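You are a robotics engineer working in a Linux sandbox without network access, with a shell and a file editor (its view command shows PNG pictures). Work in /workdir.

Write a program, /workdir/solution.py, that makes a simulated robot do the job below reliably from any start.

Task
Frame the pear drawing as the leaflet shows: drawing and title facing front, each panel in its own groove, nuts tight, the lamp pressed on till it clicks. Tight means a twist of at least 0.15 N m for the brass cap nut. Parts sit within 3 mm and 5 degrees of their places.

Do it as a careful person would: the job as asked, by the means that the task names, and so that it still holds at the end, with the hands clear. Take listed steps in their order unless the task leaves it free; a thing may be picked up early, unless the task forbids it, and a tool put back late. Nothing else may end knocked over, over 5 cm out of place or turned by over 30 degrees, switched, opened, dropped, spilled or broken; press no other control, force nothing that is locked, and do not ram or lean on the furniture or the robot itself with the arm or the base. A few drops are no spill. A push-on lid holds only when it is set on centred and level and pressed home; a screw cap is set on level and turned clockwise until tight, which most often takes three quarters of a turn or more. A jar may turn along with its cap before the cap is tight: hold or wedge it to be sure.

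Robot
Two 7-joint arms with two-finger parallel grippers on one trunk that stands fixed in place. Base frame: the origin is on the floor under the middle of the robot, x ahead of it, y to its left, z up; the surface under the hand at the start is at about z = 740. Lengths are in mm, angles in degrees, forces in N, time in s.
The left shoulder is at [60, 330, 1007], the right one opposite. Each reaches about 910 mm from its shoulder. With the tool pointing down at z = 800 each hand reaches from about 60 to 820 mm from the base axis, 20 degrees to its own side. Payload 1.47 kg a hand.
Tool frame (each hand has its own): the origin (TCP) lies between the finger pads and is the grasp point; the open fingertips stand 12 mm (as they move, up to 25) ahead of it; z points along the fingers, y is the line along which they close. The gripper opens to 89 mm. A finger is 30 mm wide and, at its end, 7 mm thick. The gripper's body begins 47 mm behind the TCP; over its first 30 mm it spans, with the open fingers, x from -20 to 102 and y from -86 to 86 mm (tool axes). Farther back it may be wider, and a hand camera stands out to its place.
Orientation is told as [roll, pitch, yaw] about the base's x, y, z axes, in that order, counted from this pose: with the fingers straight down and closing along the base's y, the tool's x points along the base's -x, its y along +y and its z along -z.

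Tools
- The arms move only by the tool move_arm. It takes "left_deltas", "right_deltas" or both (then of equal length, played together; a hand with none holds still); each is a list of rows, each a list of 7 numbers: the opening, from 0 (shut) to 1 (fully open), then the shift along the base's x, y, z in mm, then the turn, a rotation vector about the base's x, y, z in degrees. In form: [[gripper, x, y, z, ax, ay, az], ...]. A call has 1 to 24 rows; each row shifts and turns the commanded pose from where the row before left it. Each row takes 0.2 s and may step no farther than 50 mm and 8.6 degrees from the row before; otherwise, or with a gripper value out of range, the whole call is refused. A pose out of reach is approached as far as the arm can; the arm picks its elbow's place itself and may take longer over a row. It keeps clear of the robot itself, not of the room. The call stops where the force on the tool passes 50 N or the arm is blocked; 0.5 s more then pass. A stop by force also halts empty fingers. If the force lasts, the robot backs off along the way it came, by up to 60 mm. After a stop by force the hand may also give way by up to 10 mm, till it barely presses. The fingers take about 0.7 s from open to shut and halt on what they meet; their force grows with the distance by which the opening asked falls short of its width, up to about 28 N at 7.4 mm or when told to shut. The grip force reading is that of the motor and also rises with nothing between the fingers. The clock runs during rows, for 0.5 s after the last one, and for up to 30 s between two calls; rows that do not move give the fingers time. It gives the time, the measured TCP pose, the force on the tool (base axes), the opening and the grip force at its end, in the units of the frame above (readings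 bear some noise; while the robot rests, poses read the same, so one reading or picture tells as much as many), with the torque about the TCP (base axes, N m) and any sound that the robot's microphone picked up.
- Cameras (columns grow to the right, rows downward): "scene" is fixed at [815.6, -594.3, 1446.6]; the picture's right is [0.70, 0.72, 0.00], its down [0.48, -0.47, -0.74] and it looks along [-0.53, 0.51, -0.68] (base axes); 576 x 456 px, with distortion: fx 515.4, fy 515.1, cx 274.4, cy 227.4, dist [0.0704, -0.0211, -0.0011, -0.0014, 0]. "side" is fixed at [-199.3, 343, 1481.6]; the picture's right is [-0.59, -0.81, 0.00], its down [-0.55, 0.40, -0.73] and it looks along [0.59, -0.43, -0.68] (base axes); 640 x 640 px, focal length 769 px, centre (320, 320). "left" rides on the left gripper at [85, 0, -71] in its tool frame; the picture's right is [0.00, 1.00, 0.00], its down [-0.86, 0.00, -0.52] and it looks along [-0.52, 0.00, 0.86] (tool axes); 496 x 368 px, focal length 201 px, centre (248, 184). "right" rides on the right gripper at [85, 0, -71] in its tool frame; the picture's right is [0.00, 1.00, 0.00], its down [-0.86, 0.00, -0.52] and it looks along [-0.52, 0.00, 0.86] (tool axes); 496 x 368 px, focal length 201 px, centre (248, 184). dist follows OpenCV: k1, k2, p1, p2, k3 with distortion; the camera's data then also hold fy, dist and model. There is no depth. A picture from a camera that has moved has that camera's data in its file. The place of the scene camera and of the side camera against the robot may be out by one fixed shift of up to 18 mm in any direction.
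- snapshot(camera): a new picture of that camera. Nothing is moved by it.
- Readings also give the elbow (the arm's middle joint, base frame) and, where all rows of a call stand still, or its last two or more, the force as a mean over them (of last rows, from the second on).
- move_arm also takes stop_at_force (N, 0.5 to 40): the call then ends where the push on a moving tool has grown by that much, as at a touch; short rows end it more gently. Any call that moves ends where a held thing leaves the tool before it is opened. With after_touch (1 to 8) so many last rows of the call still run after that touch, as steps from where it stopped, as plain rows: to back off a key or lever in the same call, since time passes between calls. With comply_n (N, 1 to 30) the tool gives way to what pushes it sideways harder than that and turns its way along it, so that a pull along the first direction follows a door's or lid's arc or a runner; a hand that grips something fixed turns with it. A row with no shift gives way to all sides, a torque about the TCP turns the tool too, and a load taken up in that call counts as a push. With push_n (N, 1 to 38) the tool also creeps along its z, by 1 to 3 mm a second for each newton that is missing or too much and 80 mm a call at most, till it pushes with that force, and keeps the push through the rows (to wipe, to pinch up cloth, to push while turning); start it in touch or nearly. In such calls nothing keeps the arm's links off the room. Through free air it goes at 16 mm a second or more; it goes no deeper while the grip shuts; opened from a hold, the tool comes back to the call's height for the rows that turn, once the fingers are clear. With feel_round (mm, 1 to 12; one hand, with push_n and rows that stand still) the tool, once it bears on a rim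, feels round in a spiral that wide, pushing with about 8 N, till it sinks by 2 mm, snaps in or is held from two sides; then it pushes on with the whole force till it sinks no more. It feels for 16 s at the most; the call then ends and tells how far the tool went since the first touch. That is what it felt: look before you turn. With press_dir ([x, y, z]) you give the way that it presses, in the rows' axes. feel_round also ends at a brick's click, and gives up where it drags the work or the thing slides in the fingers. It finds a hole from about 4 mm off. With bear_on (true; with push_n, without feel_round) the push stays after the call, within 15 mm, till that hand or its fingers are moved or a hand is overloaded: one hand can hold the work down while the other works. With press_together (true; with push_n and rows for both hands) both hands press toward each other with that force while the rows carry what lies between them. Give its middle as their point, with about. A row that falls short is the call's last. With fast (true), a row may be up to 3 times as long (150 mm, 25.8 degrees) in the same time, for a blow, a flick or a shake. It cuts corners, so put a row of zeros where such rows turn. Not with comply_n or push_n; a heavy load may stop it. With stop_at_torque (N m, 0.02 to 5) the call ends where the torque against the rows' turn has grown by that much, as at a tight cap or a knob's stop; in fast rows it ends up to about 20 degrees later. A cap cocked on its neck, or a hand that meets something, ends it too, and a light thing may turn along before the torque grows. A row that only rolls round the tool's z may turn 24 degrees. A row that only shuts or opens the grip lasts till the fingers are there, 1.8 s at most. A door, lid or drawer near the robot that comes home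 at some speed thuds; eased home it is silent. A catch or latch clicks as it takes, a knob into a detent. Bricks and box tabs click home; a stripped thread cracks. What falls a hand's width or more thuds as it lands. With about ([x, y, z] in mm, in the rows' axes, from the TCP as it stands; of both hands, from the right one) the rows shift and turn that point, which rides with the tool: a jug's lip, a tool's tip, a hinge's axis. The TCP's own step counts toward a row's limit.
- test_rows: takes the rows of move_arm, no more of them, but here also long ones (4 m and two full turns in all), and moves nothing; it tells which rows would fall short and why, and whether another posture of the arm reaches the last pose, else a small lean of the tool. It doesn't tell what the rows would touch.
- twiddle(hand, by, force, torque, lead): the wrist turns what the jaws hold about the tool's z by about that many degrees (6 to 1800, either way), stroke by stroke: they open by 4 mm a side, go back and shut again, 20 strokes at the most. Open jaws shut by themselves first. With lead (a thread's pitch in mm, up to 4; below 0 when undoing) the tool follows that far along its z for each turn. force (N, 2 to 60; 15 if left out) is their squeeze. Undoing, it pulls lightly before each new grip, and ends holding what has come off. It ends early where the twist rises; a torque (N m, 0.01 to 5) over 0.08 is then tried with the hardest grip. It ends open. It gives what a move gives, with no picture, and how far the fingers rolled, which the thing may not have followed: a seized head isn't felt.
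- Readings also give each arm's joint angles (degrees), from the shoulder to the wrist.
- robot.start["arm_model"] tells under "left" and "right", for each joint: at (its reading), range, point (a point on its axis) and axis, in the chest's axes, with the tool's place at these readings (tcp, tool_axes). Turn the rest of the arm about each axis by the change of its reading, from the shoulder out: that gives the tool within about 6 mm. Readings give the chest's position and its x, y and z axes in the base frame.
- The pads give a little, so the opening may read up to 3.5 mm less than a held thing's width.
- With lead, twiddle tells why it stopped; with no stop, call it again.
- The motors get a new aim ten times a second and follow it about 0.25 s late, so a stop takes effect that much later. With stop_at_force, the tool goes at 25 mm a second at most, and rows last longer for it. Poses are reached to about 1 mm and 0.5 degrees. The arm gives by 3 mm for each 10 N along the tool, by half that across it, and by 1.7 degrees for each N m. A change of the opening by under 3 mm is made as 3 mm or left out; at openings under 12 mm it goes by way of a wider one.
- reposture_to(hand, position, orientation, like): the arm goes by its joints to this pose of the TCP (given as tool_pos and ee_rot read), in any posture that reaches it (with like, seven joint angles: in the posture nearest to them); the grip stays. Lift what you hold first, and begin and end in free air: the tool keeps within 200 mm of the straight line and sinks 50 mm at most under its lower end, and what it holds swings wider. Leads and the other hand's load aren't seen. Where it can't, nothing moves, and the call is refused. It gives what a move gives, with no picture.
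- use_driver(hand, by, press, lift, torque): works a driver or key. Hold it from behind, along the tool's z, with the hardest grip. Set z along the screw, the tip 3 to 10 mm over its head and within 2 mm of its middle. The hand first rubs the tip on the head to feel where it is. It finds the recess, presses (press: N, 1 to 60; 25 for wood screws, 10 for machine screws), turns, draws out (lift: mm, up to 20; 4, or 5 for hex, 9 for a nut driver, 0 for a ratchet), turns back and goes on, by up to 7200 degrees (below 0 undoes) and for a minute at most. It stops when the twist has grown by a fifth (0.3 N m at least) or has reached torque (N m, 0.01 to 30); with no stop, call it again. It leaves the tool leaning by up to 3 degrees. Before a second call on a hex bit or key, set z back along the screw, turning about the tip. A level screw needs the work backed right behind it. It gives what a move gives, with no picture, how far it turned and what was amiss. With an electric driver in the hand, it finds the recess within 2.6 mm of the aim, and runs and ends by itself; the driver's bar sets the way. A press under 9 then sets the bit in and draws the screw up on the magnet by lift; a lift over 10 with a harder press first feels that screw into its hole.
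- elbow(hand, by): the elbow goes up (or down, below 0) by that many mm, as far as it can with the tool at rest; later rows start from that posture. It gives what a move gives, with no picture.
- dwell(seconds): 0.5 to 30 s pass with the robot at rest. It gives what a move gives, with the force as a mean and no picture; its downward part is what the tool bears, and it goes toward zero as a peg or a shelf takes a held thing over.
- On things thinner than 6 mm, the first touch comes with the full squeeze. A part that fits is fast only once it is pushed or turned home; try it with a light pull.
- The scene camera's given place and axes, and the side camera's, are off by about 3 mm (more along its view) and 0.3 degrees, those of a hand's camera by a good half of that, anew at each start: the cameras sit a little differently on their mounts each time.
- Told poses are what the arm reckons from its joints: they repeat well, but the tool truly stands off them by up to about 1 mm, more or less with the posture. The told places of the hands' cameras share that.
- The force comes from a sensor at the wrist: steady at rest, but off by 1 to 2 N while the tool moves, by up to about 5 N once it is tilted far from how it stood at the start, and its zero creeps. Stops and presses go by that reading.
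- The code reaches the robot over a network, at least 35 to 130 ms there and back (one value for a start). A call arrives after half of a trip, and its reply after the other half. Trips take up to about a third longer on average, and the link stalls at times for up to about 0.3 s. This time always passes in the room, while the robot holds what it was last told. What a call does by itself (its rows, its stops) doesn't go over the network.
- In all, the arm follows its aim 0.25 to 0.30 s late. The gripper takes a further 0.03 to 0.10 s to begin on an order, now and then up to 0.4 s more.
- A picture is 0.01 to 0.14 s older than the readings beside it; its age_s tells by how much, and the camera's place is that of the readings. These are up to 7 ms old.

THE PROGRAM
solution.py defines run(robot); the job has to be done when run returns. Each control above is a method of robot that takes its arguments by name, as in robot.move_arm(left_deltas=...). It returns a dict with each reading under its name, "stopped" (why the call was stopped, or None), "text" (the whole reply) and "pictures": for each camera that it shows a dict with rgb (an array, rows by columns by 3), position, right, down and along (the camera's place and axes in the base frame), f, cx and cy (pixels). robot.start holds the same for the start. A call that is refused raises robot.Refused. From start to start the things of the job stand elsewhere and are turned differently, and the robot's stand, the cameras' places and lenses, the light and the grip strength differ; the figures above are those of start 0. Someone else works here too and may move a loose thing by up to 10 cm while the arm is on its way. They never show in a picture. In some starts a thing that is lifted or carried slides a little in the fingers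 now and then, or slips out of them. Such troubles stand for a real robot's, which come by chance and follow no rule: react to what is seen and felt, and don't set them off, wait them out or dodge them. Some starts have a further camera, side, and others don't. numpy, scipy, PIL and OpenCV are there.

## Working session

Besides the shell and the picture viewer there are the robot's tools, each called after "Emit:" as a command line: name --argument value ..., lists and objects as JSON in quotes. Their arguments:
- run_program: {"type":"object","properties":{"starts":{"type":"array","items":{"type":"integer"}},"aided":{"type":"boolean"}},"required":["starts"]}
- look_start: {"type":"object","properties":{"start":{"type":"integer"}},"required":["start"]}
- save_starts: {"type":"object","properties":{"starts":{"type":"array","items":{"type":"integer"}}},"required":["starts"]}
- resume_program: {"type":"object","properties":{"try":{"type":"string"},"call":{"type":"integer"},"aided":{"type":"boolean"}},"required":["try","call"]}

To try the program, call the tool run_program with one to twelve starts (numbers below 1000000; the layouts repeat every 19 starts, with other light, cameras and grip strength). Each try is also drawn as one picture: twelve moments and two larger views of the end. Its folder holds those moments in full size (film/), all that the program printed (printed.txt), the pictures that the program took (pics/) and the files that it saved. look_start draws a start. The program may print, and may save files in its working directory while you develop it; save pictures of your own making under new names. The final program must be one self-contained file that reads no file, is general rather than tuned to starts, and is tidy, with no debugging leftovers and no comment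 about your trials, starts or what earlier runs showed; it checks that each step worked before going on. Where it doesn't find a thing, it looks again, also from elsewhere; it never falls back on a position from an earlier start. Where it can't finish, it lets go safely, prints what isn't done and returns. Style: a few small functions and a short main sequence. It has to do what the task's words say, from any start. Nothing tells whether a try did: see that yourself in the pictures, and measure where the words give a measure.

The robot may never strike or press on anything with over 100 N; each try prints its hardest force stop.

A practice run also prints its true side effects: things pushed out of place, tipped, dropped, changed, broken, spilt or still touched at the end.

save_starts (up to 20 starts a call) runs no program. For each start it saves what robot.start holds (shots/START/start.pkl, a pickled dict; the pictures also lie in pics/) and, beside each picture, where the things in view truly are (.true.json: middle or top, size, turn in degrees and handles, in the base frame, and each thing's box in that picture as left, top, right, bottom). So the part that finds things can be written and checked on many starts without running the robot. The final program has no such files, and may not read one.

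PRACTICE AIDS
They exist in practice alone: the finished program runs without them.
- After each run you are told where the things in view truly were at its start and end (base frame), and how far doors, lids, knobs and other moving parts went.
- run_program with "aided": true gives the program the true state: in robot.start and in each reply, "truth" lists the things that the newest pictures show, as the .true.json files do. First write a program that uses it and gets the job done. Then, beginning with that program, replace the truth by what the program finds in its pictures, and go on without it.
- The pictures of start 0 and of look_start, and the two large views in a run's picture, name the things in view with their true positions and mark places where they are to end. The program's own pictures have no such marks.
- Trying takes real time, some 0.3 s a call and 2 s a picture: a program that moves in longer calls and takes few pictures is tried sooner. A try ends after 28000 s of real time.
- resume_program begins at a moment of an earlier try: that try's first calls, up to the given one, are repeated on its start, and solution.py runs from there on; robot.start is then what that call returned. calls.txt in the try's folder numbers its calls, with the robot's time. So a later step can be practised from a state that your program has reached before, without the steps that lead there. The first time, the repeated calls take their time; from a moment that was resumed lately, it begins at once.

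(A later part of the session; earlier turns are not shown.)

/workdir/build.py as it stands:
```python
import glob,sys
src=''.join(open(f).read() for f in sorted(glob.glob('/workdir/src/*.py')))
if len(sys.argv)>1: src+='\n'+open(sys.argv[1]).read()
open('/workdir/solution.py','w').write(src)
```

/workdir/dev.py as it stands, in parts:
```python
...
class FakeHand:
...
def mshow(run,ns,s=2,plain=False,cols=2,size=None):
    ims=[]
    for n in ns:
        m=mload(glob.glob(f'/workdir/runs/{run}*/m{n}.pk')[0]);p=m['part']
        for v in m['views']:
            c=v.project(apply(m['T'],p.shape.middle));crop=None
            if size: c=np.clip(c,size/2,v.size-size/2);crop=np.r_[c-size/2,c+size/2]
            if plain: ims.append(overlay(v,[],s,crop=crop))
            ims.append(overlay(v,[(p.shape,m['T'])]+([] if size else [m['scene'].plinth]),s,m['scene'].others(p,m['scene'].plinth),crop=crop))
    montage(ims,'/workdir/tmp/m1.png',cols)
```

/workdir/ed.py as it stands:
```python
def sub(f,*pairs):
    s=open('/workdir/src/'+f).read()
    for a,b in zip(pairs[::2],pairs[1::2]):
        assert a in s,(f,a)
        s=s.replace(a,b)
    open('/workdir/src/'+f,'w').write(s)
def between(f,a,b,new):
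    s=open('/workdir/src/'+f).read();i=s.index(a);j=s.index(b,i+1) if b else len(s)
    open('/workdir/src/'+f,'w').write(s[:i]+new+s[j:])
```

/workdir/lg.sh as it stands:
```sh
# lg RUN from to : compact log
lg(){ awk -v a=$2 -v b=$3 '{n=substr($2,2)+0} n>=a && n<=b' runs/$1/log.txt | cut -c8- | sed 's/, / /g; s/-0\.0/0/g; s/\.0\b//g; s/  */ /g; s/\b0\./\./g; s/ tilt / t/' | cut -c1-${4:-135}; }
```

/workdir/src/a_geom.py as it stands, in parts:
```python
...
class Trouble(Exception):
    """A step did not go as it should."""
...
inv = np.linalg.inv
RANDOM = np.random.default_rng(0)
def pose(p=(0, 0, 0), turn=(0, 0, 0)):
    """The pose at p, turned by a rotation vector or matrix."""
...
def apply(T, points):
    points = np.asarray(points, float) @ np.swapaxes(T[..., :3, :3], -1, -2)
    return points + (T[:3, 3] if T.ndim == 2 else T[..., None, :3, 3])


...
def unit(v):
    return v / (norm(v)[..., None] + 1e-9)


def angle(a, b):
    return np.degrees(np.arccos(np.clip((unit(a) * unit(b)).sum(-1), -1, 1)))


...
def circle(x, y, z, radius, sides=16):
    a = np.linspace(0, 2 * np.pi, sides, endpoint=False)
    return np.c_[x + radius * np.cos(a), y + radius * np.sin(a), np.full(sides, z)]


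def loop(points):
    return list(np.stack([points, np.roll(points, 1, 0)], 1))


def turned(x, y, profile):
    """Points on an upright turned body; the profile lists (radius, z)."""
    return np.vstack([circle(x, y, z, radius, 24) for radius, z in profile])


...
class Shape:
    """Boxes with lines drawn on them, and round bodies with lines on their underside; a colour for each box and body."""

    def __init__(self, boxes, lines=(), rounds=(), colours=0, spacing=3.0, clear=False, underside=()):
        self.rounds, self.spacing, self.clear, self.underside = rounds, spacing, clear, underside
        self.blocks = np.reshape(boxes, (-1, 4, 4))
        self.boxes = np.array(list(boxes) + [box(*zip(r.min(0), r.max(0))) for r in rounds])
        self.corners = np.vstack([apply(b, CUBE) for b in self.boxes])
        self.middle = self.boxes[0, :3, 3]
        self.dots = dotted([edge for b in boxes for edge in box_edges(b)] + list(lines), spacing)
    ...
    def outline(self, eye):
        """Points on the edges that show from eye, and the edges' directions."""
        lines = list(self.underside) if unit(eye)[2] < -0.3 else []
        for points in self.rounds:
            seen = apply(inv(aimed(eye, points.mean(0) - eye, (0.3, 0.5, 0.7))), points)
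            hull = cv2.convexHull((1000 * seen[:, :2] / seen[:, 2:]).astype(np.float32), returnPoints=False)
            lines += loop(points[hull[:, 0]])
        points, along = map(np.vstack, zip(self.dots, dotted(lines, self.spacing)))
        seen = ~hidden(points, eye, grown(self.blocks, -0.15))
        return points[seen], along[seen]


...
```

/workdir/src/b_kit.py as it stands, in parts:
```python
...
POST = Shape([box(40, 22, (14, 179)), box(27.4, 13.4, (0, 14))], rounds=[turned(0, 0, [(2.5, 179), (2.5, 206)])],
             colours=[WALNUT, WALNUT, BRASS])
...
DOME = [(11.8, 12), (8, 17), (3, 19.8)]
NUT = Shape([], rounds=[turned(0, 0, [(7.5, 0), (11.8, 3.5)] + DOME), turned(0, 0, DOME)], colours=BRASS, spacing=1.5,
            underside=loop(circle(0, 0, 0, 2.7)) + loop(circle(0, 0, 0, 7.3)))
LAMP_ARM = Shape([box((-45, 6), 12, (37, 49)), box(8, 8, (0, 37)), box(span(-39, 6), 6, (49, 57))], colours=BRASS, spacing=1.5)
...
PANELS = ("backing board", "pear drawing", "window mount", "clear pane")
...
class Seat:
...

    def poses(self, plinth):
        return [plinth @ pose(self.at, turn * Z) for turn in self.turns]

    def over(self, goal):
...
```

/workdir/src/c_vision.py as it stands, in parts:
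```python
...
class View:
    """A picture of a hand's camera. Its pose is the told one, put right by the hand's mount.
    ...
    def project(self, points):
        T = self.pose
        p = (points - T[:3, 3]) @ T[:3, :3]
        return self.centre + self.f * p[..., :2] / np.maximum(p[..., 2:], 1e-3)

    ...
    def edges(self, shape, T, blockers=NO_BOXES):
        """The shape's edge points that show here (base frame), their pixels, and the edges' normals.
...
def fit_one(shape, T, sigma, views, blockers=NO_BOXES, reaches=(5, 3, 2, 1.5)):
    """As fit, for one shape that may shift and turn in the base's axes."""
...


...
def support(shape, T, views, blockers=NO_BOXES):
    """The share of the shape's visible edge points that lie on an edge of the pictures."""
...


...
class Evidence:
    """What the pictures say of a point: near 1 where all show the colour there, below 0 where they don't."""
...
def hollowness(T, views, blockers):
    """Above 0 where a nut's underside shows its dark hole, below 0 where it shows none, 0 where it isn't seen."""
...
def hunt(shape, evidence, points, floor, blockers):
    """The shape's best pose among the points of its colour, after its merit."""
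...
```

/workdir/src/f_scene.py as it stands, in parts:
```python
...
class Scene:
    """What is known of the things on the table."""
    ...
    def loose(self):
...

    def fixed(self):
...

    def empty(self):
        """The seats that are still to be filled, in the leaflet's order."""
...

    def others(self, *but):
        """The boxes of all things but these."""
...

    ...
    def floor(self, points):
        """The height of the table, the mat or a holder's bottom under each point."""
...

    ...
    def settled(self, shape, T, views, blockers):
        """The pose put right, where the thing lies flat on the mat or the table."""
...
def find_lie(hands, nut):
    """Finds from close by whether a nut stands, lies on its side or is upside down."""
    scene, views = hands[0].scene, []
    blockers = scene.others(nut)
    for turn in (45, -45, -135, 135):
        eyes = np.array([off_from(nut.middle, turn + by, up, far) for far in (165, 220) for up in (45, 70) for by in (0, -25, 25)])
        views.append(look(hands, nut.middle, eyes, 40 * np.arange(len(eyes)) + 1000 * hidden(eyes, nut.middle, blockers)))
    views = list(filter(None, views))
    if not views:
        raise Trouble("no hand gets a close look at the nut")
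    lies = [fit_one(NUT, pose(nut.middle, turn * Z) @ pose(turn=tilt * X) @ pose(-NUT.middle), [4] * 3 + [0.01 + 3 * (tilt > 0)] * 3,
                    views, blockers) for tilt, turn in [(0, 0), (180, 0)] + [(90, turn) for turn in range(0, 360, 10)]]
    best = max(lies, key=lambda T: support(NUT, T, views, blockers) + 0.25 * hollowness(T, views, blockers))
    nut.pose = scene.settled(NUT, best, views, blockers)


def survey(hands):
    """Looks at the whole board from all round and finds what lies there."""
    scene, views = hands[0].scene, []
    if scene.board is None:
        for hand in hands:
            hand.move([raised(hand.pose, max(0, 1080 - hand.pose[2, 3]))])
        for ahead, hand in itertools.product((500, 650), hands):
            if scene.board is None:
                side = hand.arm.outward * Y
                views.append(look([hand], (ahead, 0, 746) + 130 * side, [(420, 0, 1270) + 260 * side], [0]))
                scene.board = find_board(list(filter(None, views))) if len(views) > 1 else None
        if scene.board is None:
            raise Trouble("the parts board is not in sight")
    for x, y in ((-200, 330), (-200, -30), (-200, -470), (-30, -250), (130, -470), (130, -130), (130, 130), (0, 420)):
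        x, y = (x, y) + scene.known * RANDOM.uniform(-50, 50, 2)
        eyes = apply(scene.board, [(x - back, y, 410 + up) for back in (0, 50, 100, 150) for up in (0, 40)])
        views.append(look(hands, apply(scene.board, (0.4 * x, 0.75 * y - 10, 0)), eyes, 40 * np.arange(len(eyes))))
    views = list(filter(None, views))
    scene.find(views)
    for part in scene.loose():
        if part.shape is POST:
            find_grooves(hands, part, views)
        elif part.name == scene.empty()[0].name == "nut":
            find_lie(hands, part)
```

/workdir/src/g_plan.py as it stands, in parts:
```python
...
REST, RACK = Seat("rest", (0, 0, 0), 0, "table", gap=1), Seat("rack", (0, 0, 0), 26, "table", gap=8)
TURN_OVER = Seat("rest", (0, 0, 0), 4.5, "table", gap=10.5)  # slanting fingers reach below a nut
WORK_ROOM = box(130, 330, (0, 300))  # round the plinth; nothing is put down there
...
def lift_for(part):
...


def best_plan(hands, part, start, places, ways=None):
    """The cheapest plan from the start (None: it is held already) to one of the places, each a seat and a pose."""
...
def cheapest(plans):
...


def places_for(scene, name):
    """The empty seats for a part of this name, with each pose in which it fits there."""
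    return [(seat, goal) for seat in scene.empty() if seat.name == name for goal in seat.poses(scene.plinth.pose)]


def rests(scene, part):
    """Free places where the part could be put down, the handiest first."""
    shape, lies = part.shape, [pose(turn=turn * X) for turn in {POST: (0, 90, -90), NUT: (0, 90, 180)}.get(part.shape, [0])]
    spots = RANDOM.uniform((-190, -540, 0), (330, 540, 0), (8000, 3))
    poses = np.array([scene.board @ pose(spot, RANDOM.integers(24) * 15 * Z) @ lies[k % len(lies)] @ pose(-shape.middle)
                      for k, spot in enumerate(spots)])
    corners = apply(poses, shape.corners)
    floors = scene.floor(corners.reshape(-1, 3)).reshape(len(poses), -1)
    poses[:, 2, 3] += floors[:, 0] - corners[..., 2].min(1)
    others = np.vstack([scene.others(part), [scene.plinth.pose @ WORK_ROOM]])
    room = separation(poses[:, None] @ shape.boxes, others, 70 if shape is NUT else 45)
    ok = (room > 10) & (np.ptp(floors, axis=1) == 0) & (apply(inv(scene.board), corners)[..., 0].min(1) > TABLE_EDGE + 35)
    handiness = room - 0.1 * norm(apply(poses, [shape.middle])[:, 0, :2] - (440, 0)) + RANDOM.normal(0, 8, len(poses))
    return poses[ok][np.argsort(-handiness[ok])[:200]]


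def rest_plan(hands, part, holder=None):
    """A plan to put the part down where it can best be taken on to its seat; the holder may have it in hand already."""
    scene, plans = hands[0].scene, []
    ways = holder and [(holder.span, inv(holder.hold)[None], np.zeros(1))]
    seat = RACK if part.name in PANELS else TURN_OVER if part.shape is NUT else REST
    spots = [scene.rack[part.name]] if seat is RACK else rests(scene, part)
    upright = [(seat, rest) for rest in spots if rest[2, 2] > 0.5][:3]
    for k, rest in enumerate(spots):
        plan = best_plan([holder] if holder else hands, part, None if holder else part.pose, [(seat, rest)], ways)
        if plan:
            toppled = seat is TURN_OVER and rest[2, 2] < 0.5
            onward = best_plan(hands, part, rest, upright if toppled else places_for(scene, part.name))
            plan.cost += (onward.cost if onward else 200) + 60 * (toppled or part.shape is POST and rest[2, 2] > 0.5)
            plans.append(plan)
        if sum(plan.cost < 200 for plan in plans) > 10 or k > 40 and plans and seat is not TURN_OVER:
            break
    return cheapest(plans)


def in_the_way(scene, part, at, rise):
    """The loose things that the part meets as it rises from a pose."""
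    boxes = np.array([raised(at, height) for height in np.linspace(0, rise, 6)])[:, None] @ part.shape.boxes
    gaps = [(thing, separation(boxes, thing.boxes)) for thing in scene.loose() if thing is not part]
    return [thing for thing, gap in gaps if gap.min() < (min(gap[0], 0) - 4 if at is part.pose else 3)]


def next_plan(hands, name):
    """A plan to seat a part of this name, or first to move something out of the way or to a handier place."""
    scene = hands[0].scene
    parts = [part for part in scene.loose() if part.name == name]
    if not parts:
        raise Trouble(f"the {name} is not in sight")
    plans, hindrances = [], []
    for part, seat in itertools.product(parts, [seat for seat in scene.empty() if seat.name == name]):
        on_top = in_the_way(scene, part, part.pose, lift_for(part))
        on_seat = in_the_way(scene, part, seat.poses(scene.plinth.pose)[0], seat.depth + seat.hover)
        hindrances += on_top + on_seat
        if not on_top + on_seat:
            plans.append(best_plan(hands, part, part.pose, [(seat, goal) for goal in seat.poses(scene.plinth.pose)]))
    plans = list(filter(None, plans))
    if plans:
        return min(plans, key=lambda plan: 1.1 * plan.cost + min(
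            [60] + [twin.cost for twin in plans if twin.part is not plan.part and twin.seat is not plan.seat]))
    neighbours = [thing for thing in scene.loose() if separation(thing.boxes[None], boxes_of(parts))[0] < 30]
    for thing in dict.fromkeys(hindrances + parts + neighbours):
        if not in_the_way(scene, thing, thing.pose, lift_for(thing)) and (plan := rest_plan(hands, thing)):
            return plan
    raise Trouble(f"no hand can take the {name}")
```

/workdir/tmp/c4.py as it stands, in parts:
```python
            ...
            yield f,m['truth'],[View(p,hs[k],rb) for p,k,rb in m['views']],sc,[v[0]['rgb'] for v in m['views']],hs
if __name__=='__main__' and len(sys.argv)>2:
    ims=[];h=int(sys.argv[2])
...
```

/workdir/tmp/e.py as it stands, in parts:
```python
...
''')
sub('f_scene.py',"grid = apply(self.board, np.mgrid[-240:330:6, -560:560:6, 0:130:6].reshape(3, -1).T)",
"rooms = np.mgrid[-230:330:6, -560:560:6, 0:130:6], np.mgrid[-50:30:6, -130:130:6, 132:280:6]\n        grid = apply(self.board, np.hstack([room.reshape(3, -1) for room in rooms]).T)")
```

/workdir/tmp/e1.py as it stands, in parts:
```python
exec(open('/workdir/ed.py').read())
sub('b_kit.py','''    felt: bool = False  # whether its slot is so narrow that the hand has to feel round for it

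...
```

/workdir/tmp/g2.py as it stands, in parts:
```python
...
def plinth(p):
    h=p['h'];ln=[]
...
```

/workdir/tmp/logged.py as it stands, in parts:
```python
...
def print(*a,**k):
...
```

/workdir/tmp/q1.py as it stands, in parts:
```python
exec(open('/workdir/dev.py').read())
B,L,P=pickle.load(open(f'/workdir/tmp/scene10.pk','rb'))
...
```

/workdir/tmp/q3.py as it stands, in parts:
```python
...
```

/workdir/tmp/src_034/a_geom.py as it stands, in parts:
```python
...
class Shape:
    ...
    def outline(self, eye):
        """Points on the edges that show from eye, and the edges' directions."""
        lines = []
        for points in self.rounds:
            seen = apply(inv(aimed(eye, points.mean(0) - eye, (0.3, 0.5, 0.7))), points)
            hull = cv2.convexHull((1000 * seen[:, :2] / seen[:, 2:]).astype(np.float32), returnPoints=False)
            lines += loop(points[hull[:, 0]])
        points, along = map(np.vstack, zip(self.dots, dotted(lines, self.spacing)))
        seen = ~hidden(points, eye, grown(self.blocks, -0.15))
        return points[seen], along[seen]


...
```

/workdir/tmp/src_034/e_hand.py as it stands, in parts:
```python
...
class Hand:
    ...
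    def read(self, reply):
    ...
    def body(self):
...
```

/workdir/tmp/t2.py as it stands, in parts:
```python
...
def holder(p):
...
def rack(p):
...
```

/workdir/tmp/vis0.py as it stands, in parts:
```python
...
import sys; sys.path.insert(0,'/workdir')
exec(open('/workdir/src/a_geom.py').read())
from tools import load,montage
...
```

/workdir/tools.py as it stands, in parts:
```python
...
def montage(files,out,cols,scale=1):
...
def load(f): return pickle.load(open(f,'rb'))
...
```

```bash
cd /workdir && python - <<'E'
exec(open('/workdir/ed.py').read())
between('g_plan.py','def rest_plan','def in_the_way','''def rest_plan(hands, part, holder=None):
    """A plan to put the part down where it can best be taken on to its seat; the holder may have it in hand already.

    A toppled nut is set up by a quarter turn at a time."""
    scene, plans = hands[0].scene, []
    start, ways = (None, [(holder.span, inv(holder.hold)[None], np.zeros(1))]) if holder else (part.pose, None)
    seat, spots = (RACK, [scene.rack[part.name]]) if part.name in PANELS else (REST, rests(scene, part))
    if part.shape is NUT:
        seat, spots = TURN_OVER, sorted(spots[:42], key=lambda rest: -round(rest[2, 2]))
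    for k, rest in enumerate(spots):
        if plan := best_plan([holder] if holder else hands, part, start, seat.places(rest)):
            toppled = seat is TURN_OVER and rest[2, 2] < 0.5
            onward = best_plan(hands, part, rest, seat.places(spots[0]) if toppled else places_for(scene, part.name))
            plan.cost += (onward.cost if onward else 200) + 60 * (toppled or part.shape is POST and rest[2, 2] > 0.5)
            plans.append(plan)
        if sum(plan.cost < 200 for plan in plans) > (1 if seat is TURN_OVER else 10) or k > 40 and plans:
            break
    return cheapest(plans)


''')
sub('b_kit.py','''    def poses(self, plinth):
        return [plinth @ pose(self.at, turn * Z) for turn in self.turns]
''','''    def places(self, plinth):
        """The seat with each pose in which the part fits there."""
        return [(self, plinth @ pose(self.at, turn * Z)) for turn in self.turns]
''')
sub('g_plan.py','4.5, "table", gap=10.5)','4.5, "table", tuple(range(0, 360, 30)), gap=10.5)',
'''    """The empty seats for a part of this name, with each pose in which it fits there."""
    return [(seat, goal) for seat in scene.empty() if seat.name == name for goal in seat.poses(scene.plinth.pose)]''',
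'''    return [place for seat in scene.empty() if seat.name == name for place in seat.places(scene.plinth.pose)]''',
'''        on_top = in_the_way(scene, part, part.pose, lift_for(part))
        on_seat = in_the_way(scene, part, seat.poses(scene.plinth.pose)[0], seat.depth + seat.hover)
''','''        places = seat.places(scene.plinth.pose)
        on_top = in_the_way(scene, part, part.pose, lift_for(part))
        on_seat = in_the_way(scene, part, places[0][1], seat.depth + seat.hover)
''','[(seat, goal) for goal in seat.poses(scene.plinth.pose)]))','places))')
E
grep -n "\.poses(" src/*.py tmp/logged.py | cut -c1-100
python build.py tmp/x4.py; (for s in 0 18 9; do python tmp/q3.py $s; done > tmp/d17.txt 2>&1 & for s in 15 12 16; do python tmp/q3.py $s; done > tmp/d10.txt 2>&1; wait); cat tmp/d17.txt tmp/d10.txt | grep -v "^nut\|^ "
```

```text
0 clock 0 calls 0
rest left 273 lean 0 0 [-0.  0. -1.] [687. 202. 760.] 43
rest left 108 lean 60 30 [ 0.71 -0.71 -0.  ] [485. 385. 752.] 109
rest left 28 lean 60 30 [ 0. -0.  1.] [639. 184. 740.] 12
18 clock 0 calls 0
rest right 102 lean 60 30 [-0.71  0.71  0.  ] [488.  30. 758.] 17
rest right 26 lean 60 30 [-0. -0.  1.] [509.  67. 746.] 7
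9 clock 0 calls 0
rest left 110 lean 60 30 [-0.26  0.97  0.  ] [ 244. -154.  758.] 58
rest left 29 lean 60 30 [-0. -0.  1.] [567. 251. 740.] 6
15 clock 0 calls 0
rest left 105 lean 60 30 [ 0. -1. -0.] [585. 281. 752.] 74
rest left 26 lean 60 30 [-0. -0.  1.] [567. 252. 740.] 6
12 clock 0 calls 0
rest left 276 lean 15 15 [-0.  0. -1.] [ 557. -127.  760.] 52
rest right 105 lean 60 30 [-0.26  0.97  0.  ] [ 589. -279.  752.] 13
rest right 26 lean 60 30 [ 0. -0.  1.] [553. -89. 740.] 10
16 clock 0 calls 0
rest left 273 lean 0 0 [ 0.  0. -1.] [701. 282. 760.] 50
rest left 108 lean 60 30 [-0. -1. -0.] [567. 331. 752.] 93
rest left 29 lean 60 30 [-0. -0.  1.] [638. 212. 740.] 9
```

```bash
cd /workdir && python - <<'E'
exec(open('/workdir/ed.py').read())
sub('g_plan.py','part, start, seat.places(rest)):','part, start, seat.places(rest), ways):','others, 70 if shape is NUT else 45)','others, 45)')
E
python build.py tmp/x4.py; (for s in 0 9; do python tmp/q3.py $s; done > tmp/d17.txt 2>&1 & for s in 12 16; do python tmp/q3.py $s; done > tmp/d10.txt 2>&1; wait); cat tmp/d17.txt tmp/d10.txt | grep -v "^nut\|^ "
```

```text
0 clock 0 calls 0
rest left 273 lean 0 0 [-0.  0. -1.] [621. 172. 760.] 41
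rest left 110 lean 60 30 [-0.87  0.5   0.  ] [531. 327. 752.] 56
rest left 32 lean 60 30 [ 0. -0.  1.] [255.  85. 746.] 9
9 clock 0 calls 0
rest left 109 lean 60 30 [-0.26  0.97  0.  ] [ 244. -154.  758.] 77
rest right 28 lean 60 30 [-0. -0.  1.] [ 253. -126.  746.] 8
12 clock 0 calls 0
rest left 276 lean 15 15 [-0.  0. -1.] [551. -50. 760.] 48
rest right 105 lean 60 30 [-0.26  0.97  0.  ] [ 586. -164.  752.] 100
rest right 25 lean 60 30 [ 0. -0.  1.] [ 549. -122.  740.] 8
16 clock 0 calls 0
rest left 273 lean 0 0 [ 0.  0. -1.] [ 527. -114.  760.] 61
rest left 273 lean 15 15 [ 0.  0. -1.] [ 537. -100.  760.] 21
rest left 273 lean 15 15 [ 0.  0. -1.] [533. -99. 760.] 24
rest left 273 lean 15 15 [ 0.  0. -1.] [ 531. -103.  760.] 44
rest left 274 lean 15 15 [ 0.  0. -1.] [ 535. -157.  760.] 40
```

```bash
cd /workdir && python - <<'E'
exec(open('/workdir/ed.py').read())
sub('g_plan.py','''            toppled = seat is TURN_OVER and rest[2, 2] < 0.5
            onward = best_plan(hands, part, rest, seat.places(spots[0]) if toppled else places_for(scene, part.name))
            plan.cost += (onward.cost if onward else 200) + 60 * (toppled or part.shape is POST and rest[2, 2] > 0.5)
''','''            righted = [spot for spot in spots if seat is TURN_OVER and round(spot[2, 2] - rest[2, 2]) == 1]
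            onward = best_plan(hands, part, rest, seat.places(righted[0]) if righted else places_for(scene, part.name))
            plan.cost += (onward.cost if onward else 200) + 60 * (rest[2, 2] if part.shape is POST else 1 - rest[2, 2])
''','''    A toppled nut is set up by a quarter turn at a time."""''','''    A post had better lie than stand; a toppled nut is set up by a quarter turn at a time."""''')
E
python build.py tmp/x4.py; (for s in 0; do python tmp/q3.py $s; done > tmp/d17.txt 2>&1 & for s in 16; do python tmp/q3.py $s; done > tmp/d10.txt 2>&1; wait); cat tmp/d17.txt tmp/d10.txt | grep -v "^nut\|^ "
```

```text
0 clock 0 calls 0
rest left 333 lean 0 0 [-0.  0. -1.] [621. 172. 760.] 60
rest left 110 lean 60 30 [-0.87  0.5   0.  ] [531. 327. 752.] 23
rest left 32 lean 60 30 [ 0. -0.  1.] [255.  85. 746.] 5
16 clock 0 calls 0
rest left 333 lean 0 0 [ 0.  0. -1.] [ 527. -114.  760.] 54
rest left 333 lean 15 15 [ 0.  0. -1.] [ 537. -100.  760.] 17
rest left 333 lean 15 15 [ 0.  0. -1.] [533. -99. 760.] 28
rest left 333 lean 15 15 [ 0.  0. -1.] [ 531. -103.  760.] 38
rest left 334 lean 15 15 [ 0.  0. -1.] [ 535. -157.  760.] 20
```

Emit:
run_program --starts '[17,18,6,4]' --aided true

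```text
start 17: the program ran to its end; ended at 430 s after 166 calls; force stops 0; side effects: none; picture: runs/036_start17/film.png
truly, at the start (base frame, mm): short bottom rail middle [359.0, 15.0, 753.0], turned 99.0 degrees; grooved post middle [658.0, -153.0, 757.0], turned -165.0 degrees; grooved post middle [390.0, -457.0, 849.0], turned 155.0 degrees; clear pane middle [573.0, 190.0, 824.0], turned -90.0 degrees; window mount middle [487.0, 190.0, 824.0], turned -90.0 degrees; pear drawing middle [528.0, 190.0, 824.0], turned -90.0 degrees; backing board middle [618.0, 190.0, 824.0], turned -90.0 degrees; long top rail middle [400.0, -295.0, 767.0], turned 78.0 degrees; lamp arm middle [605.0, -450.0, 778.0], turned -90.0 degrees; title plate middle [410.0, 195.0, 763.0], turned -90.0 degrees; brass cap nut middle [520.0, -295.0, 756.0], turned -90.0 degrees; brass cap nut middle [521.0, -372.0, 756.0], turned -143.0 degrees; picture lamp middle [470.0, -430.0, 754.0], turned -90.0 degrees; frame plinth middle [550.0, -95.0, 762.0], turned -90.0 degrees; green parts board middle [515.0, -95.0, 758.0], turned -90.0 degrees
truly, at the end (base frame, mm): short bottom rail middle [562.0, 392.0, 748.0], turned -180.0 degrees; grooved post middle [658.0, -153.0, 757.0], turned -165.0 degrees; grooved post middle [390.0, -457.0, 849.0], turned 155.0 degrees; clear pane middle [573.0, 190.0, 824.0], turned -90.0 degrees; window mount middle [485.0, 190.0, 824.0], turned -90.0 degrees; pear drawing middle [528.0, 190.0, 824.0], turned -90.0 degrees; backing board middle [618.0, 190.0, 824.0], turned -90.0 degrees; long top rail middle [400.0, -295.0, 767.0], turned 78.0 degrees; lamp arm middle [605.0, -450.0, 778.0], turned -90.0 degrees; title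 plate middle [410.0, 195.0, 763.0], turned -90.0 degrees; brass cap nut middle [520.0, -295.0, 756.0], turned -90.0 degrees; brass cap nut middle [422.0, -31.0, 757.0], turned -164.0 degrees; picture lamp middle [470.0, -430.0, 754.0], turned -90.0 degrees; green parts board middle [515.0, -95.0, 758.0], turned -90.0 degrees; frame plinth middle [550.0, -95.0, 762.0], turned -90.0 degrees; framing leaflet middle [833.0, -145.0, 873.0], turned -102.0 degrees
upright

start 18: the program ran to its end; ended at 224 s after 78 calls; force stops 0; side effects: none; picture: runs/036_start18/film.png
truly, at the start (base frame, mm): short bottom rail middle [475.0, 238.0, 754.0], turned -90.0 degrees; grooved post middle [682.0, -171.0, 849.0], turned 146.0 degrees; grooved post middle [720.0, -321.0, 766.0], turned 95.0 degrees; clear pane middle [673.0, 290.0, 824.0], turned -90.0 degrees; window mount middle [587.0, 290.0, 824.0], turned -90.0 degrees; pear drawing middle [628.0, 290.0, 824.0], turned -90.0 degrees; backing board middle [718.0, 290.0, 824.0], turned -90.0 degrees; long top rail middle [520.0, -140.0, 767.0], turned -90.0 degrees; lamp arm middle [705.0, -351.0, 778.0], turned -87.0 degrees; title plate middle [510.0, 295.0, 763.0], turned -90.0 degrees; brass cap nut middle [620.0, -195.0, 756.0], turned -90.0 degrees; brass cap nut middle [620.0, -255.0, 756.0], turned -90.0 degrees; picture lamp middle [591.0, -337.0, 754.0], turned 100.0 degrees; frame plinth middle [650.0, 5.0, 762.0], turned -90.0 degrees; green parts board middle [615.0, 5.0, 758.0], turned -90.0 degrees
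truly, at the end (base frame, mm): short bottom rail middle [475.0, 238.0, 754.0], turned -90.0 degrees; grooved post middle [682.0, -171.0, 849.0], turned 146.0 degrees; grooved post middle [720.0, -321.0, 766.0], turned 95.0 degrees; clear pane middle [673.0, 290.0, 824.0], turned -90.0 degrees; window mount middle [587.0, 290.0, 824.0], turned -90.0 degrees; pear drawing middle [628.0, 290.0, 824.0], turned -90.0 degrees; backing board middle [718.0, 290.0, 824.0], turned -90.0 degrees; long top rail middle [520.0, -140.0, 767.0], turned -90.0 degrees; lamp arm middle [705.0, -351.0, 778.0], turned -87.0 degrees; title plate middle [510.0, 295.0, 763.0], turned -90.0 degrees; brass cap nut middle [620.0, -195.0, 756.0], turned -90.0 degrees; brass cap nut middle [493.0, 46.0, 756.0], turned -131.0 degrees; picture lamp middle [591.0, -337.0, 754.0], turned 100.0 degrees; green parts board middle [615.0, 5.0, 758.0], turned -90.0 degrees; frame plinth middle [650.0, 5.0, 762.0], turned -90.0 degrees; framing leaflet middle [884.0, -77.0, 873.0], turned -91.0 degrees
upright

start 6: the program ran to its end; ended at 245 s after 79 calls; force stops 0; side effects: none; picture: runs/036_start6/film.png
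truly, at the start (base frame, mm): short bottom rail middle [370.0, 115.0, 754.0], turned -90.0 degrees; grooved post middle [609.0, -210.0, 849.0], turned -11.0 degrees; grooved post middle [325.0, -337.0, 757.0], turned -83.0 degrees; clear pane middle [523.0, 290.0, 824.0], turned -90.0 degrees; window mount middle [437.0, 290.0, 824.0], turned -90.0 degrees; pear drawing middle [478.0, 290.0, 824.0], turned -90.0 degrees; backing board middle [568.0, 290.0, 824.0], turned -90.0 degrees; long top rail middle [348.0, -168.0, 767.0], turned 102.0 degrees; lamp arm middle [555.0, -350.0, 778.0], turned -90.0 degrees; title plate middle [360.0, 295.0, 763.0], turned -90.0 degrees; brass cap nut middle [460.0, -207.0, 756.0], turned -80.0 degrees; brass cap nut middle [470.0, -255.0, 756.0], turned -90.0 degrees; picture lamp middle [420.0, -330.0, 754.0], turned -90.0 degrees; frame plinth middle [500.0, 5.0, 762.0], turned -90.0 degrees; green parts board middle [465.0, 5.0, 758.0], turned -90.0 degrees; framing leaflet middle [803.0, 4.0, 873.0], turned -105.0 degrees
truly, at the end (base frame, mm): short bottom rail middle [370.0, 115.0, 754.0], turned -90.0 degrees; grooved post middle [609.0, -210.0, 849.0], turned -11.0 degrees; grooved post middle [325.0, -337.0, 757.0], turned -96.0 degrees; clear pane middle [523.0, 290.0, 824.0], turned -90.0 degrees; window mount middle [437.0, 290.0, 824.0], turned -90.0 degrees; pear drawing middle [478.0, 290.0, 824.0], turned -90.0 degrees; backing board middle [568.0, 290.0, 824.0], turned -90.0 degrees; long top rail middle [348.0, -168.0, 767.0], turned 102.0 degrees; lamp arm middle [555.0, -350.0, 778.0], turned -90.0 degrees; title plate middle [360.0, 295.0, 763.0], turned -90.0 degrees; brass cap nut middle [460.0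, -207.0, 756.0], turned -80.0 degrees; brass cap nut middle [593.0, 104.0, 756.0], turned 59.0 degrees; picture lamp middle [420.0, -330.0, 754.0], turned -90.0 degrees; frame plinth middle [500.0, 5.0, 762.0], turned -90.0 degrees; green parts board middle [465.0, 5.0, 758.0], turned -90.0 degrees; framing leaflet middle [803.0, 4.0, 873.0], turned -105.0 degrees
upright

start 4: the program ran to its end; ended at 323 s after 110 calls; force stops 0; side effects: none; picture: runs/036_start4/film.png
truly, at the start (base frame, mm): short bottom rail middle [305.0, 153.0, 752.0], turned 88.0 degrees; grooved post middle [598.0, -439.0, 757.0], turned 102.0 degrees; grooved post middle [491.0, -394.0, 849.0], turned -40.0 degrees; clear pane middle [523.0, 240.0, 824.0], turned -90.0 degrees; window mount middle [437.0, 240.0, 824.0], turned -90.0 degrees; pear drawing middle [478.0, 240.0, 824.0], turned -90.0 degrees; backing board middle [568.0, 240.0, 824.0], turned -90.0 degrees; long top rail middle [370.0, -190.0, 767.0], turned -90.0 degrees; lamp arm middle [555.0, -400.0, 778.0], turned -90.0 degrees; title plate middle [360.0, 245.0, 763.0], turned -90.0 degrees; brass cap nut middle [470.0, -245.0, 756.0], turned -90.0 degrees; brass cap nut middle [470.0, -305.0, 756.0], turned -90.0 degrees; picture lamp middle [420.0, -380.0, 754.0], turned -90.0 degrees; frame plinth middle [500.0, -45.0, 762.0], turned -90.0 degrees; green parts board middle [465.0, -45.0, 758.0], turned -90.0 degrees; framing leaflet middle [769.0, 22.0, 873.0], turned -87.0 degrees
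truly, at the end (base frame, mm): short bottom rail middle [305.0, 153.0, 752.0], turned 88.0 degrees; grooved post middle [598.0, -439.0, 757.0], turned 101.0 degrees; grooved post middle [491.0, -394.0, 849.0], turned -40.0 degrees; clear pane middle [523.0, 240.0, 824.0], turned -90.0 degrees; window mount middle [437.0, 240.0, 824.0], turned -90.0 degrees; pear drawing middle [478.0, 240.0, 824.0], turned -90.0 degrees; backing board middle [568.0, 240.0, 824.0], turned -90.0 degrees; long top rail middle [370.0, -190.0, 767.0], turned -90.0 degrees; lamp arm middle [555.0, -400.0, 778.0], turned -90.0 degrees; title plate middle [360.0, 245.0, 763.0], turned -90.0 degrees; brass cap nut middle [337.0, -2.0, 756.0], turned -69.0 degrees; brass cap nut middle [470.0, -305.0, 756.0], turned -90.0 degrees; picture lamp middle [420.0, -380.0, 754.0], turned -90.0 degrees; green parts board middle [465.0, -45.0, 758.0], turned -90.0 degrees; frame plinth middle [500.0, -45.0, 762.0], turned -90.0 degrees; framing leaflet middle [769.0, 22.0, 873.0], turned -87.0 degrees
upright
```

```bash
cd /workdir && . ./lg.sh; for s in 17 18 6 4; do echo == $s; lg 036_start$s 20 999 190 | grep "LIE\|PLAN\|>>>\|seen\|!" ; done
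```

```text
== 17
#25 PLAN nut right c3 w24 lean 0/0 tip[0 0 2] to nut [554 -201 949] (15s real 246)
#28 seen [.2 .5 0 0 0 0] support .67
#32 seen [-.5 -1.1 .1 0 0 0] support .60
#37 ! right move_arm [428.5 -41 892.1] [0 -.3 -.3] [.04 0 02] None {'heard': 'thud'}
#67 LIE 4 [396 -29 756] -> [398.1 -29.5 757.8] t90 yaw 151 sup .52 hole .7 [([399 -31 757] 89 -92)]
#67 PLAN short rail left c223 w40 lean 7/0 tip[0 0 2] to rest [562 390 740] (44s real 428)
#71 seen [.4 -.6 .3 .5 0 .2] support .66
#75 seen [-.4 -.1 1 -.5 0 -.3] support .70
#95 PLAN nut left c97 w24 lean 0/0 tip[0 -6 15] to rest [409 19 758] (5s real 518)
#101 seen [-.7 -.6 -.1 0 0 0] support .33
#105 seen [-.5 -.2 0 0 0 0] support .26
#131 LIE 4 [402 12 758] -> [402.1 12.7 757.8] t90 yaw -150 sup .31 hole .7 [([396 8 757] 89 72)]
#131 PLAN nut right c35 w24 lean 60/30 tip[0 3 -1] to rest [425 -24 746] (7s real 617)
#135 seen [-1 -2.4 .2 0 0 0] support .42
#139 seen [-1 2.2 -.1 0 0 0] support .48
#166 LIE 4 [425 -24 756] -> [422.9 -24.7 755.9] t0 yaw 142 sup .29 hole 0 [([422 -31 757] 89 -164)]
#166 PLAN nut left c9 w24 lean 0/0 tip[0 0 2] to nut [554 11 949] (4s real 708)
#166 >>> upright
== 18
#29 PLAN nut right c3 w24 lean 0/0 tip[0 0 2] to nut [656 -101 949] (6s real 255)
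#33 seen [.3 1 -.1 0 0 0] support .72
#37 seen [-1 .2 .2 0 0 0] support .66
#43 ! right move_arm [507.2 50.5 892.8] [.3 -.6 -.5] [.09 .07 01] None {'heard': 'thud'}
#78 LIE 4 [493 46 760] -> [492.7 46.1 760.6] t0 yaw 109 sup .51 hole 0 [([493 46 756] 173 -131)]
#78 PLAN nut left c6 w24 lean 0/0 tip[0 0 2] to nut [656 111 949] (6s real 426)
#78 >>> upright
== 6
#29 PLAN nut left c3 w24 lean 0/0 tip[0 0 2] to nut [505 -102 949] (13s real 253)
#34 seen [1.5 1.6 .1 0 0 0] support .65
#38 seen [.1 .8 .1 0 0 0] support .55
#43 ! left move_arm [644.5 22.7 886.9] [-.3 -.3 -.6] [.07 05 01] None {'heard': 'thud'}
#79 LIE 4 [592 104 761] -> [592.3 103.4 759.3] t0 yaw -143 sup .61 hole 0 [([593 104 756] 173 59)]
#79 PLAN nut right c5 w24 lean 0/0 tip[0 0 2] to nut [505 110 949] (4s real 430)
#79 >>> upright
== 4
#28 PLAN nut left c3 w24 lean 0/0 tip[0 0 2] to nut [506 -151 949] (12s real 250)
#32 seen [.1 .7 -.1 0 0 0] support .70
#36 seen [-.4 1.2 .3 0 0 0] support .54
#41 ! left move_arm [350.2 -4 894.2] [-.2 -.2 -.1] [.02 04 0] None {'heard': 'thud'}
#71 LIE 4 [306 -17 756] -> [305.2 -17.8 751.6] t0 yaw -93 sup .54 hole 0 [([305 -18 751] 7 -64)]
#71 PLAN nut right c20 w24 lean 15/15 tip[-9 0 4] to rest [336 -2 746] (18s real 433)
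#76 seen [.2 .3 -.1 0 0 0] support .62
#80 seen [-.2 -.2 .3 0 0 0] support .62
#110 LIE 4 [336 -2 756] -> [338 -2.5 755.9] t0 yaw -42 sup .64 hole 0 [([337 -2 756] 0 -69)]
#110 PLAN nut right c9 w24 lean 0/0 tip[0 0 2] to nut [506 -151 949] (3s real 542)
#110 >>> upright
```

```bash
cd /workdir && cat > tmp/q5.py <<'E'
exec(open('/workdir/dev.py').read())
def lies():
    for f in sorted(glob.glob('/workdir/runs/0*/lie*.pk'),key=lambda f:(f.split('/')[3],len(f),f)):
        m=load(f);st=m['state'];sc=Scene();sc.board=sc.holders.pose=st['board'];sc.plinth.pose=st['plinth'];sc.leaflet.pose=st['leaflet'];sc.known=True;sc.rack=st['rack']
        for p,(T,k) in zip(sc.parts,st['parts']): p.pose=T
        hs={k:FakeHand(k) for k in('left','right')}
        for k in hs: hs[k].mount=st['mounts'][k];hs[k].scene=sc
        yield f,m,[View(p,hs[k],rb) for p,k,rb in m['views']],sc,[v[0]['rgb'] for v in m['views']],hs
if __name__=='__main__' and len(sys.argv)>1:
    ims=[];h=30
    for f,m,V,sc,raw,hs in lies():
        if sys.argv[1] not in f: continue
        for v,r in zip(V,raw):
            t=m['tr'][0];c=v.project(np.array(t[0])).astype(int);im=cv2.resize(r[c[1]-h:c[1]+h,c[0]-h:c[0]+h,::-1],(150,150),interpolation=cv2.INTER_CUBIC)
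            for p in v.edges(NUT,m['T'])[1]: cv2.circle(im,tuple(((p-c+h+.5)*2.5).astype(int).tolist()),0,(255,0,255))
            cv2.putText(im,f"{t[1]} {t[2]:.0f}",(2,12),0,.45,(255,255,255));ims.append(im)
        ims+=[ims[-1]*0]*(4-len(V))
    montage(ims,'/workdir/tmp/m1.png',8)
E
python build.py; python tmp/q5.py 036
```

```text
(no output)
```

View /workdir/tmp/m1.png

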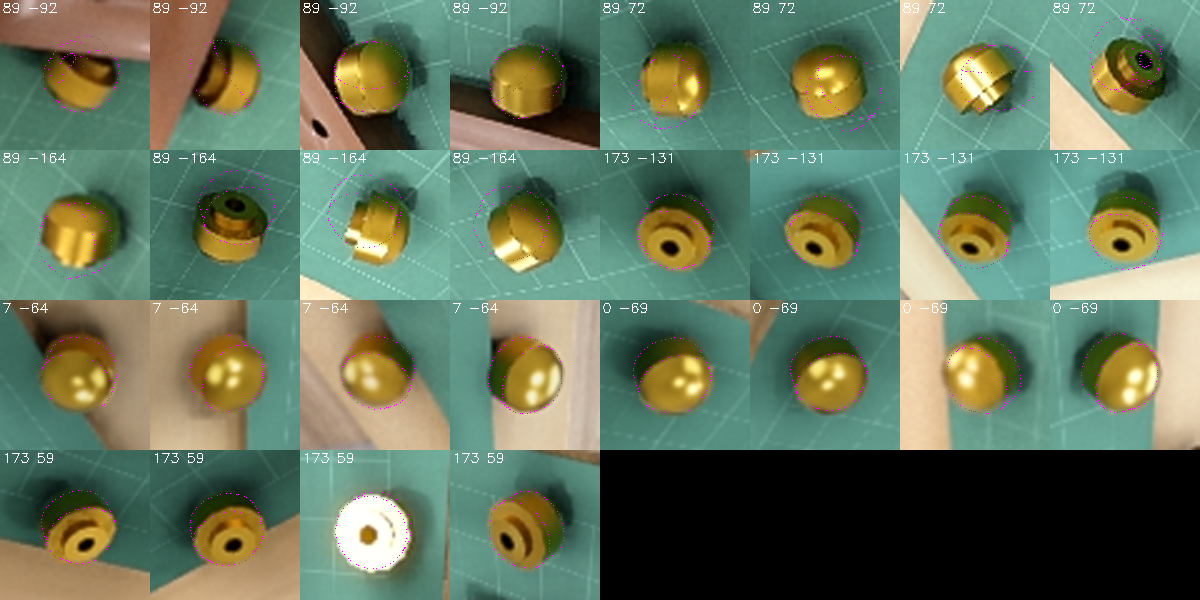

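```bash
cd /workdir && python - <<'E'
exec(open('/workdir/ed.py').read())
sub('a_geom.py','''    """Boxes with lines drawn on them, and round bodies with lines on their underside; a colour for each box and body."""''',
'''    """Boxes, further lines drawn on them, and round bodies, of which others may show from below; a colour for each box and body."""''',
'''        lines = list(self.underside) if unit(eye)[2] < -0.3 else []
        for points in self.rounds:''','''        lines = []
        for points in unit(eye)[2] < 0.25 and self.underside or self.rounds:''')
sub('b_kit.py','underside=loop(circle(0, 0, 0, 2.7)) + loop(circle(0, 0, 0, 7.3)))','underside=[turned(0, 0, profile) for profile in ([(11.8, 4)] + DOME, [(11.8, 4)], [(7, 0), (7, 4)], [(7, 0)], [(2.7, 0)])])')
between('f_scene.py','    lies = [fit_one(NUT','def survey','''    best = -9, nut.pose
    for spread, turn, tilt in itertools.product((8, 5, 3, 1.5), range(0, 360, 10), (0, 90, 180)):
        middle = apply(best[1], NUT.middle) + RANDOM.normal(0, spread, 3) * (1, 1, 0.6)
        T = pose(middle, turn * Z) @ pose(turn=tilt * X) @ pose(-NUT.middle)
        T = fit_one(NUT, T, [4] * 3 + [0.01 + 3 * (tilt > 0)] * 3, views, blockers, (5, 3, 1.5))
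        best = max(best, (support(NUT, T, views, blockers) + 0.15 * hollowness(T, views, blockers), T), key=lambda lie: lie[0])
    nut.pose = scene.settled(NUT, best[1], views, blockers)


''')
E
python build.py; cat > tmp/q6.py <<'E'
exec(open('/workdir/tmp/q5.py').read().split("if __name__")[0])
import time
for k,(f,m,V,sc,raw,hs) in enumerate(lies()):
    if k%2!=int(sys.argv[1]) or sys.argv[2] not in f: continue
    nut=sc.parts[m['part']];nut.pose=m['before'];it=iter(V+[None]*4);t=time.time()
    find_lie.__globals__['look']=lambda *a:next(it)
    find_lie([hs['left']],nut);a=nut.pose[:3,2];B=sc.others(nut)
    print(f[14:],nut.middle.round(1),'tilt',round(angle(a,Z)),'yaw',round(np.degrees(np.arctan2(a[0],-a[1]))),'sup',round(support(NUT,nut.pose,V,B),2),'hole',round(hollowness(nut.pose,V,B),2),m['tr'][0][:2],round(time.time()-t))
    m['T']=nut.pose;pickle.dump(m,open(f,'wb'))
E
(python tmp/q6.py 0 036 & python tmp/q6.py 1 036; wait); python tmp/q5.py 036
```

```text
036_start17/lie131.pk [395.9   8.6 757.8] tilt 90 yaw -113 sup 0.6 hole 0.7 ([396.0, 8.0, 757.0], 89) 32
036_start18/lie78.pk [493.3  46.3 755.9] tilt 180 yaw 129 sup 0.45 hole 2.17 ([493.0, 46.0, 756.0], 173) 30
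036_start4/lie110.pk [338.   -2.4 755.9] tilt 0 yaw -33 sup 0.64 hole 0.0 ([337.0, -2.0, 756.0], 0) 18
036_start17/lie67.pk [399.1 -32.  757.8] tilt 90 yaw 73 sup 0.46 hole 0.83 ([399.0, -31.0, 757.0], 89) 34
036_start17/lie166.pk [425.8 -25.8 752.1] tilt 0 yaw 172 sup 0.42 hole 0.0 ([422.0, -31.0, 757.0], 89) 16
036_start4/lie71.pk [305.2 -17.8 751.4] tilt 0 yaw 14 sup 0.55 hole 0.0 ([305.0, -18.0, 751.0], 7) 27
036_start6/lie79.pk [592.4 103.7 755.9] tilt 180 yaw 22 sup 0.56 hole 2.41 ([593.0, 104.0, 756.0], 173) 35
```

View /workdir/tmp/m1.png

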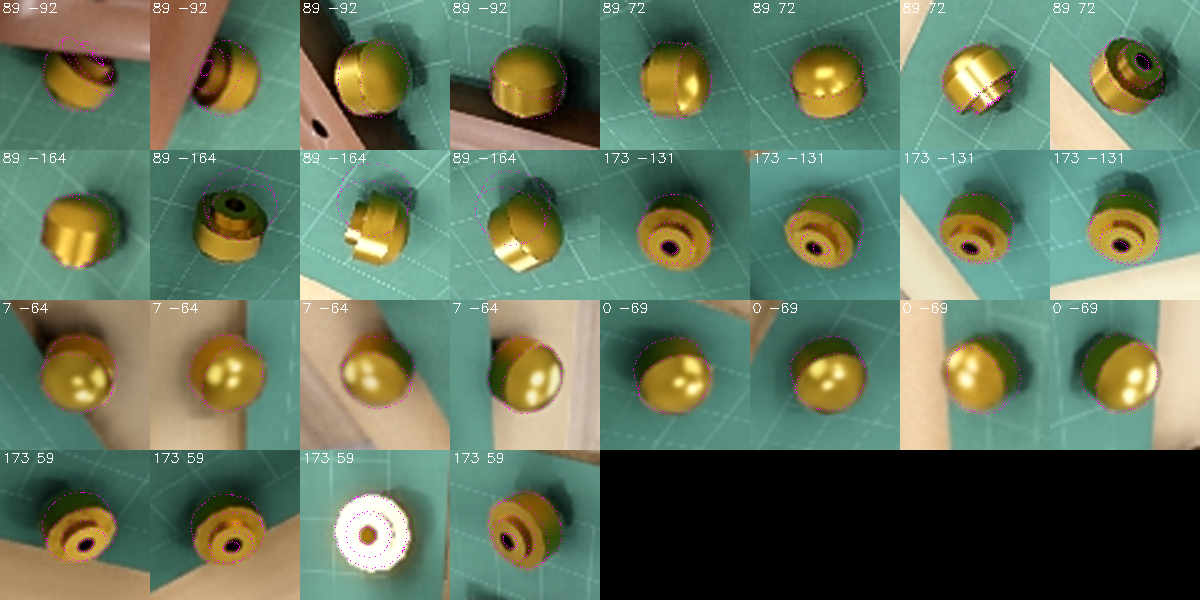

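```bash
cd /workdir && python - <<'E'
exec(open('/workdir/ed.py').read())
sub('f_scene.py','''    if not views:
        raise Trouble("no hand gets a close look at the nut")
    best = -9, nut.pose
    for spread, turn, tilt in itertools.product((8, 5, 3, 1.5), range(0, 360, 10), (0, 90, 180)):
        middle = apply(best[1], NUT.middle) + RANDOM.normal(0, spread, 3) * (1, 1, 0.6)
        T = pose(middle, turn * Z) @ pose(turn=tilt * X) @ pose(-NUT.middle)
''','''    evidence = Evidence(views, [thing for thing in scene.fixed() + scene.loose() if thing is not nut])
    around = nut.middle + np.mgrid[-60:61:4, -60:61:4, -8:9:4].reshape(3, -1).T
    best = -9, hunt(NUT, evidence, around, scene.floor([nut.middle])[0], blockers)[1] if views else None
    if best[1] is None:
        raise Trouble("the nut doesn't show from close by")
    for spread, turn, tilt in itertools.product((4, 2.5, 1), range(0, 360, 10), (0, 90, 180)):
        T = pose(RANDOM.normal(apply(best[1], NUT.middle), spread), turn * Z) @ pose(turn=tilt * X) @ pose(-NUT.middle)
''')
E
python build.py; (python tmp/q6.py 0 036 & python tmp/q6.py 1 036; wait); python build.py tmp/x4.py
```

```text
036_start17/lie131.pk [395.9   8.6 757.8] tilt 90 yaw -113 sup 0.6 hole 0.7 ([396.0, 8.0, 757.0], 89) 24
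036_start18/lie78.pk [493.2  46.3 755.9] tilt 180 yaw 128 sup 0.45 hole 2.1 ([493.0, 46.0, 756.0], 173) 27
036_start4/lie110.pk [338.   -2.5 755.9] tilt 0 yaw -60 sup 0.64 hole 0.0 ([337.0, -2.0, 756.0], 0) 22
036_start17/lie67.pk [399.2 -31.9 757.8] tilt 90 yaw 73 sup 0.47 hole 0.83 ([399.0, -31.0, 757.0], 89) 20
036_start17/lie166.pk [422.  -31.2 757.8] tilt 90 yaw 17 sup 0.65 hole 0.7 ([422.0, -31.0, 757.0], 89) 20
036_start4/lie71.pk [305.1 -17.7 751.4] tilt 0 yaw 168 sup 0.55 hole 0.0 ([305.0, -18.0, 751.0], 7) 22
036_start6/lie79.pk [592.4 103.7 755.9] tilt 180 yaw 23 sup 0.55 hole 2.41 ([593.0, 104.0, 756.0], 173) 20
```

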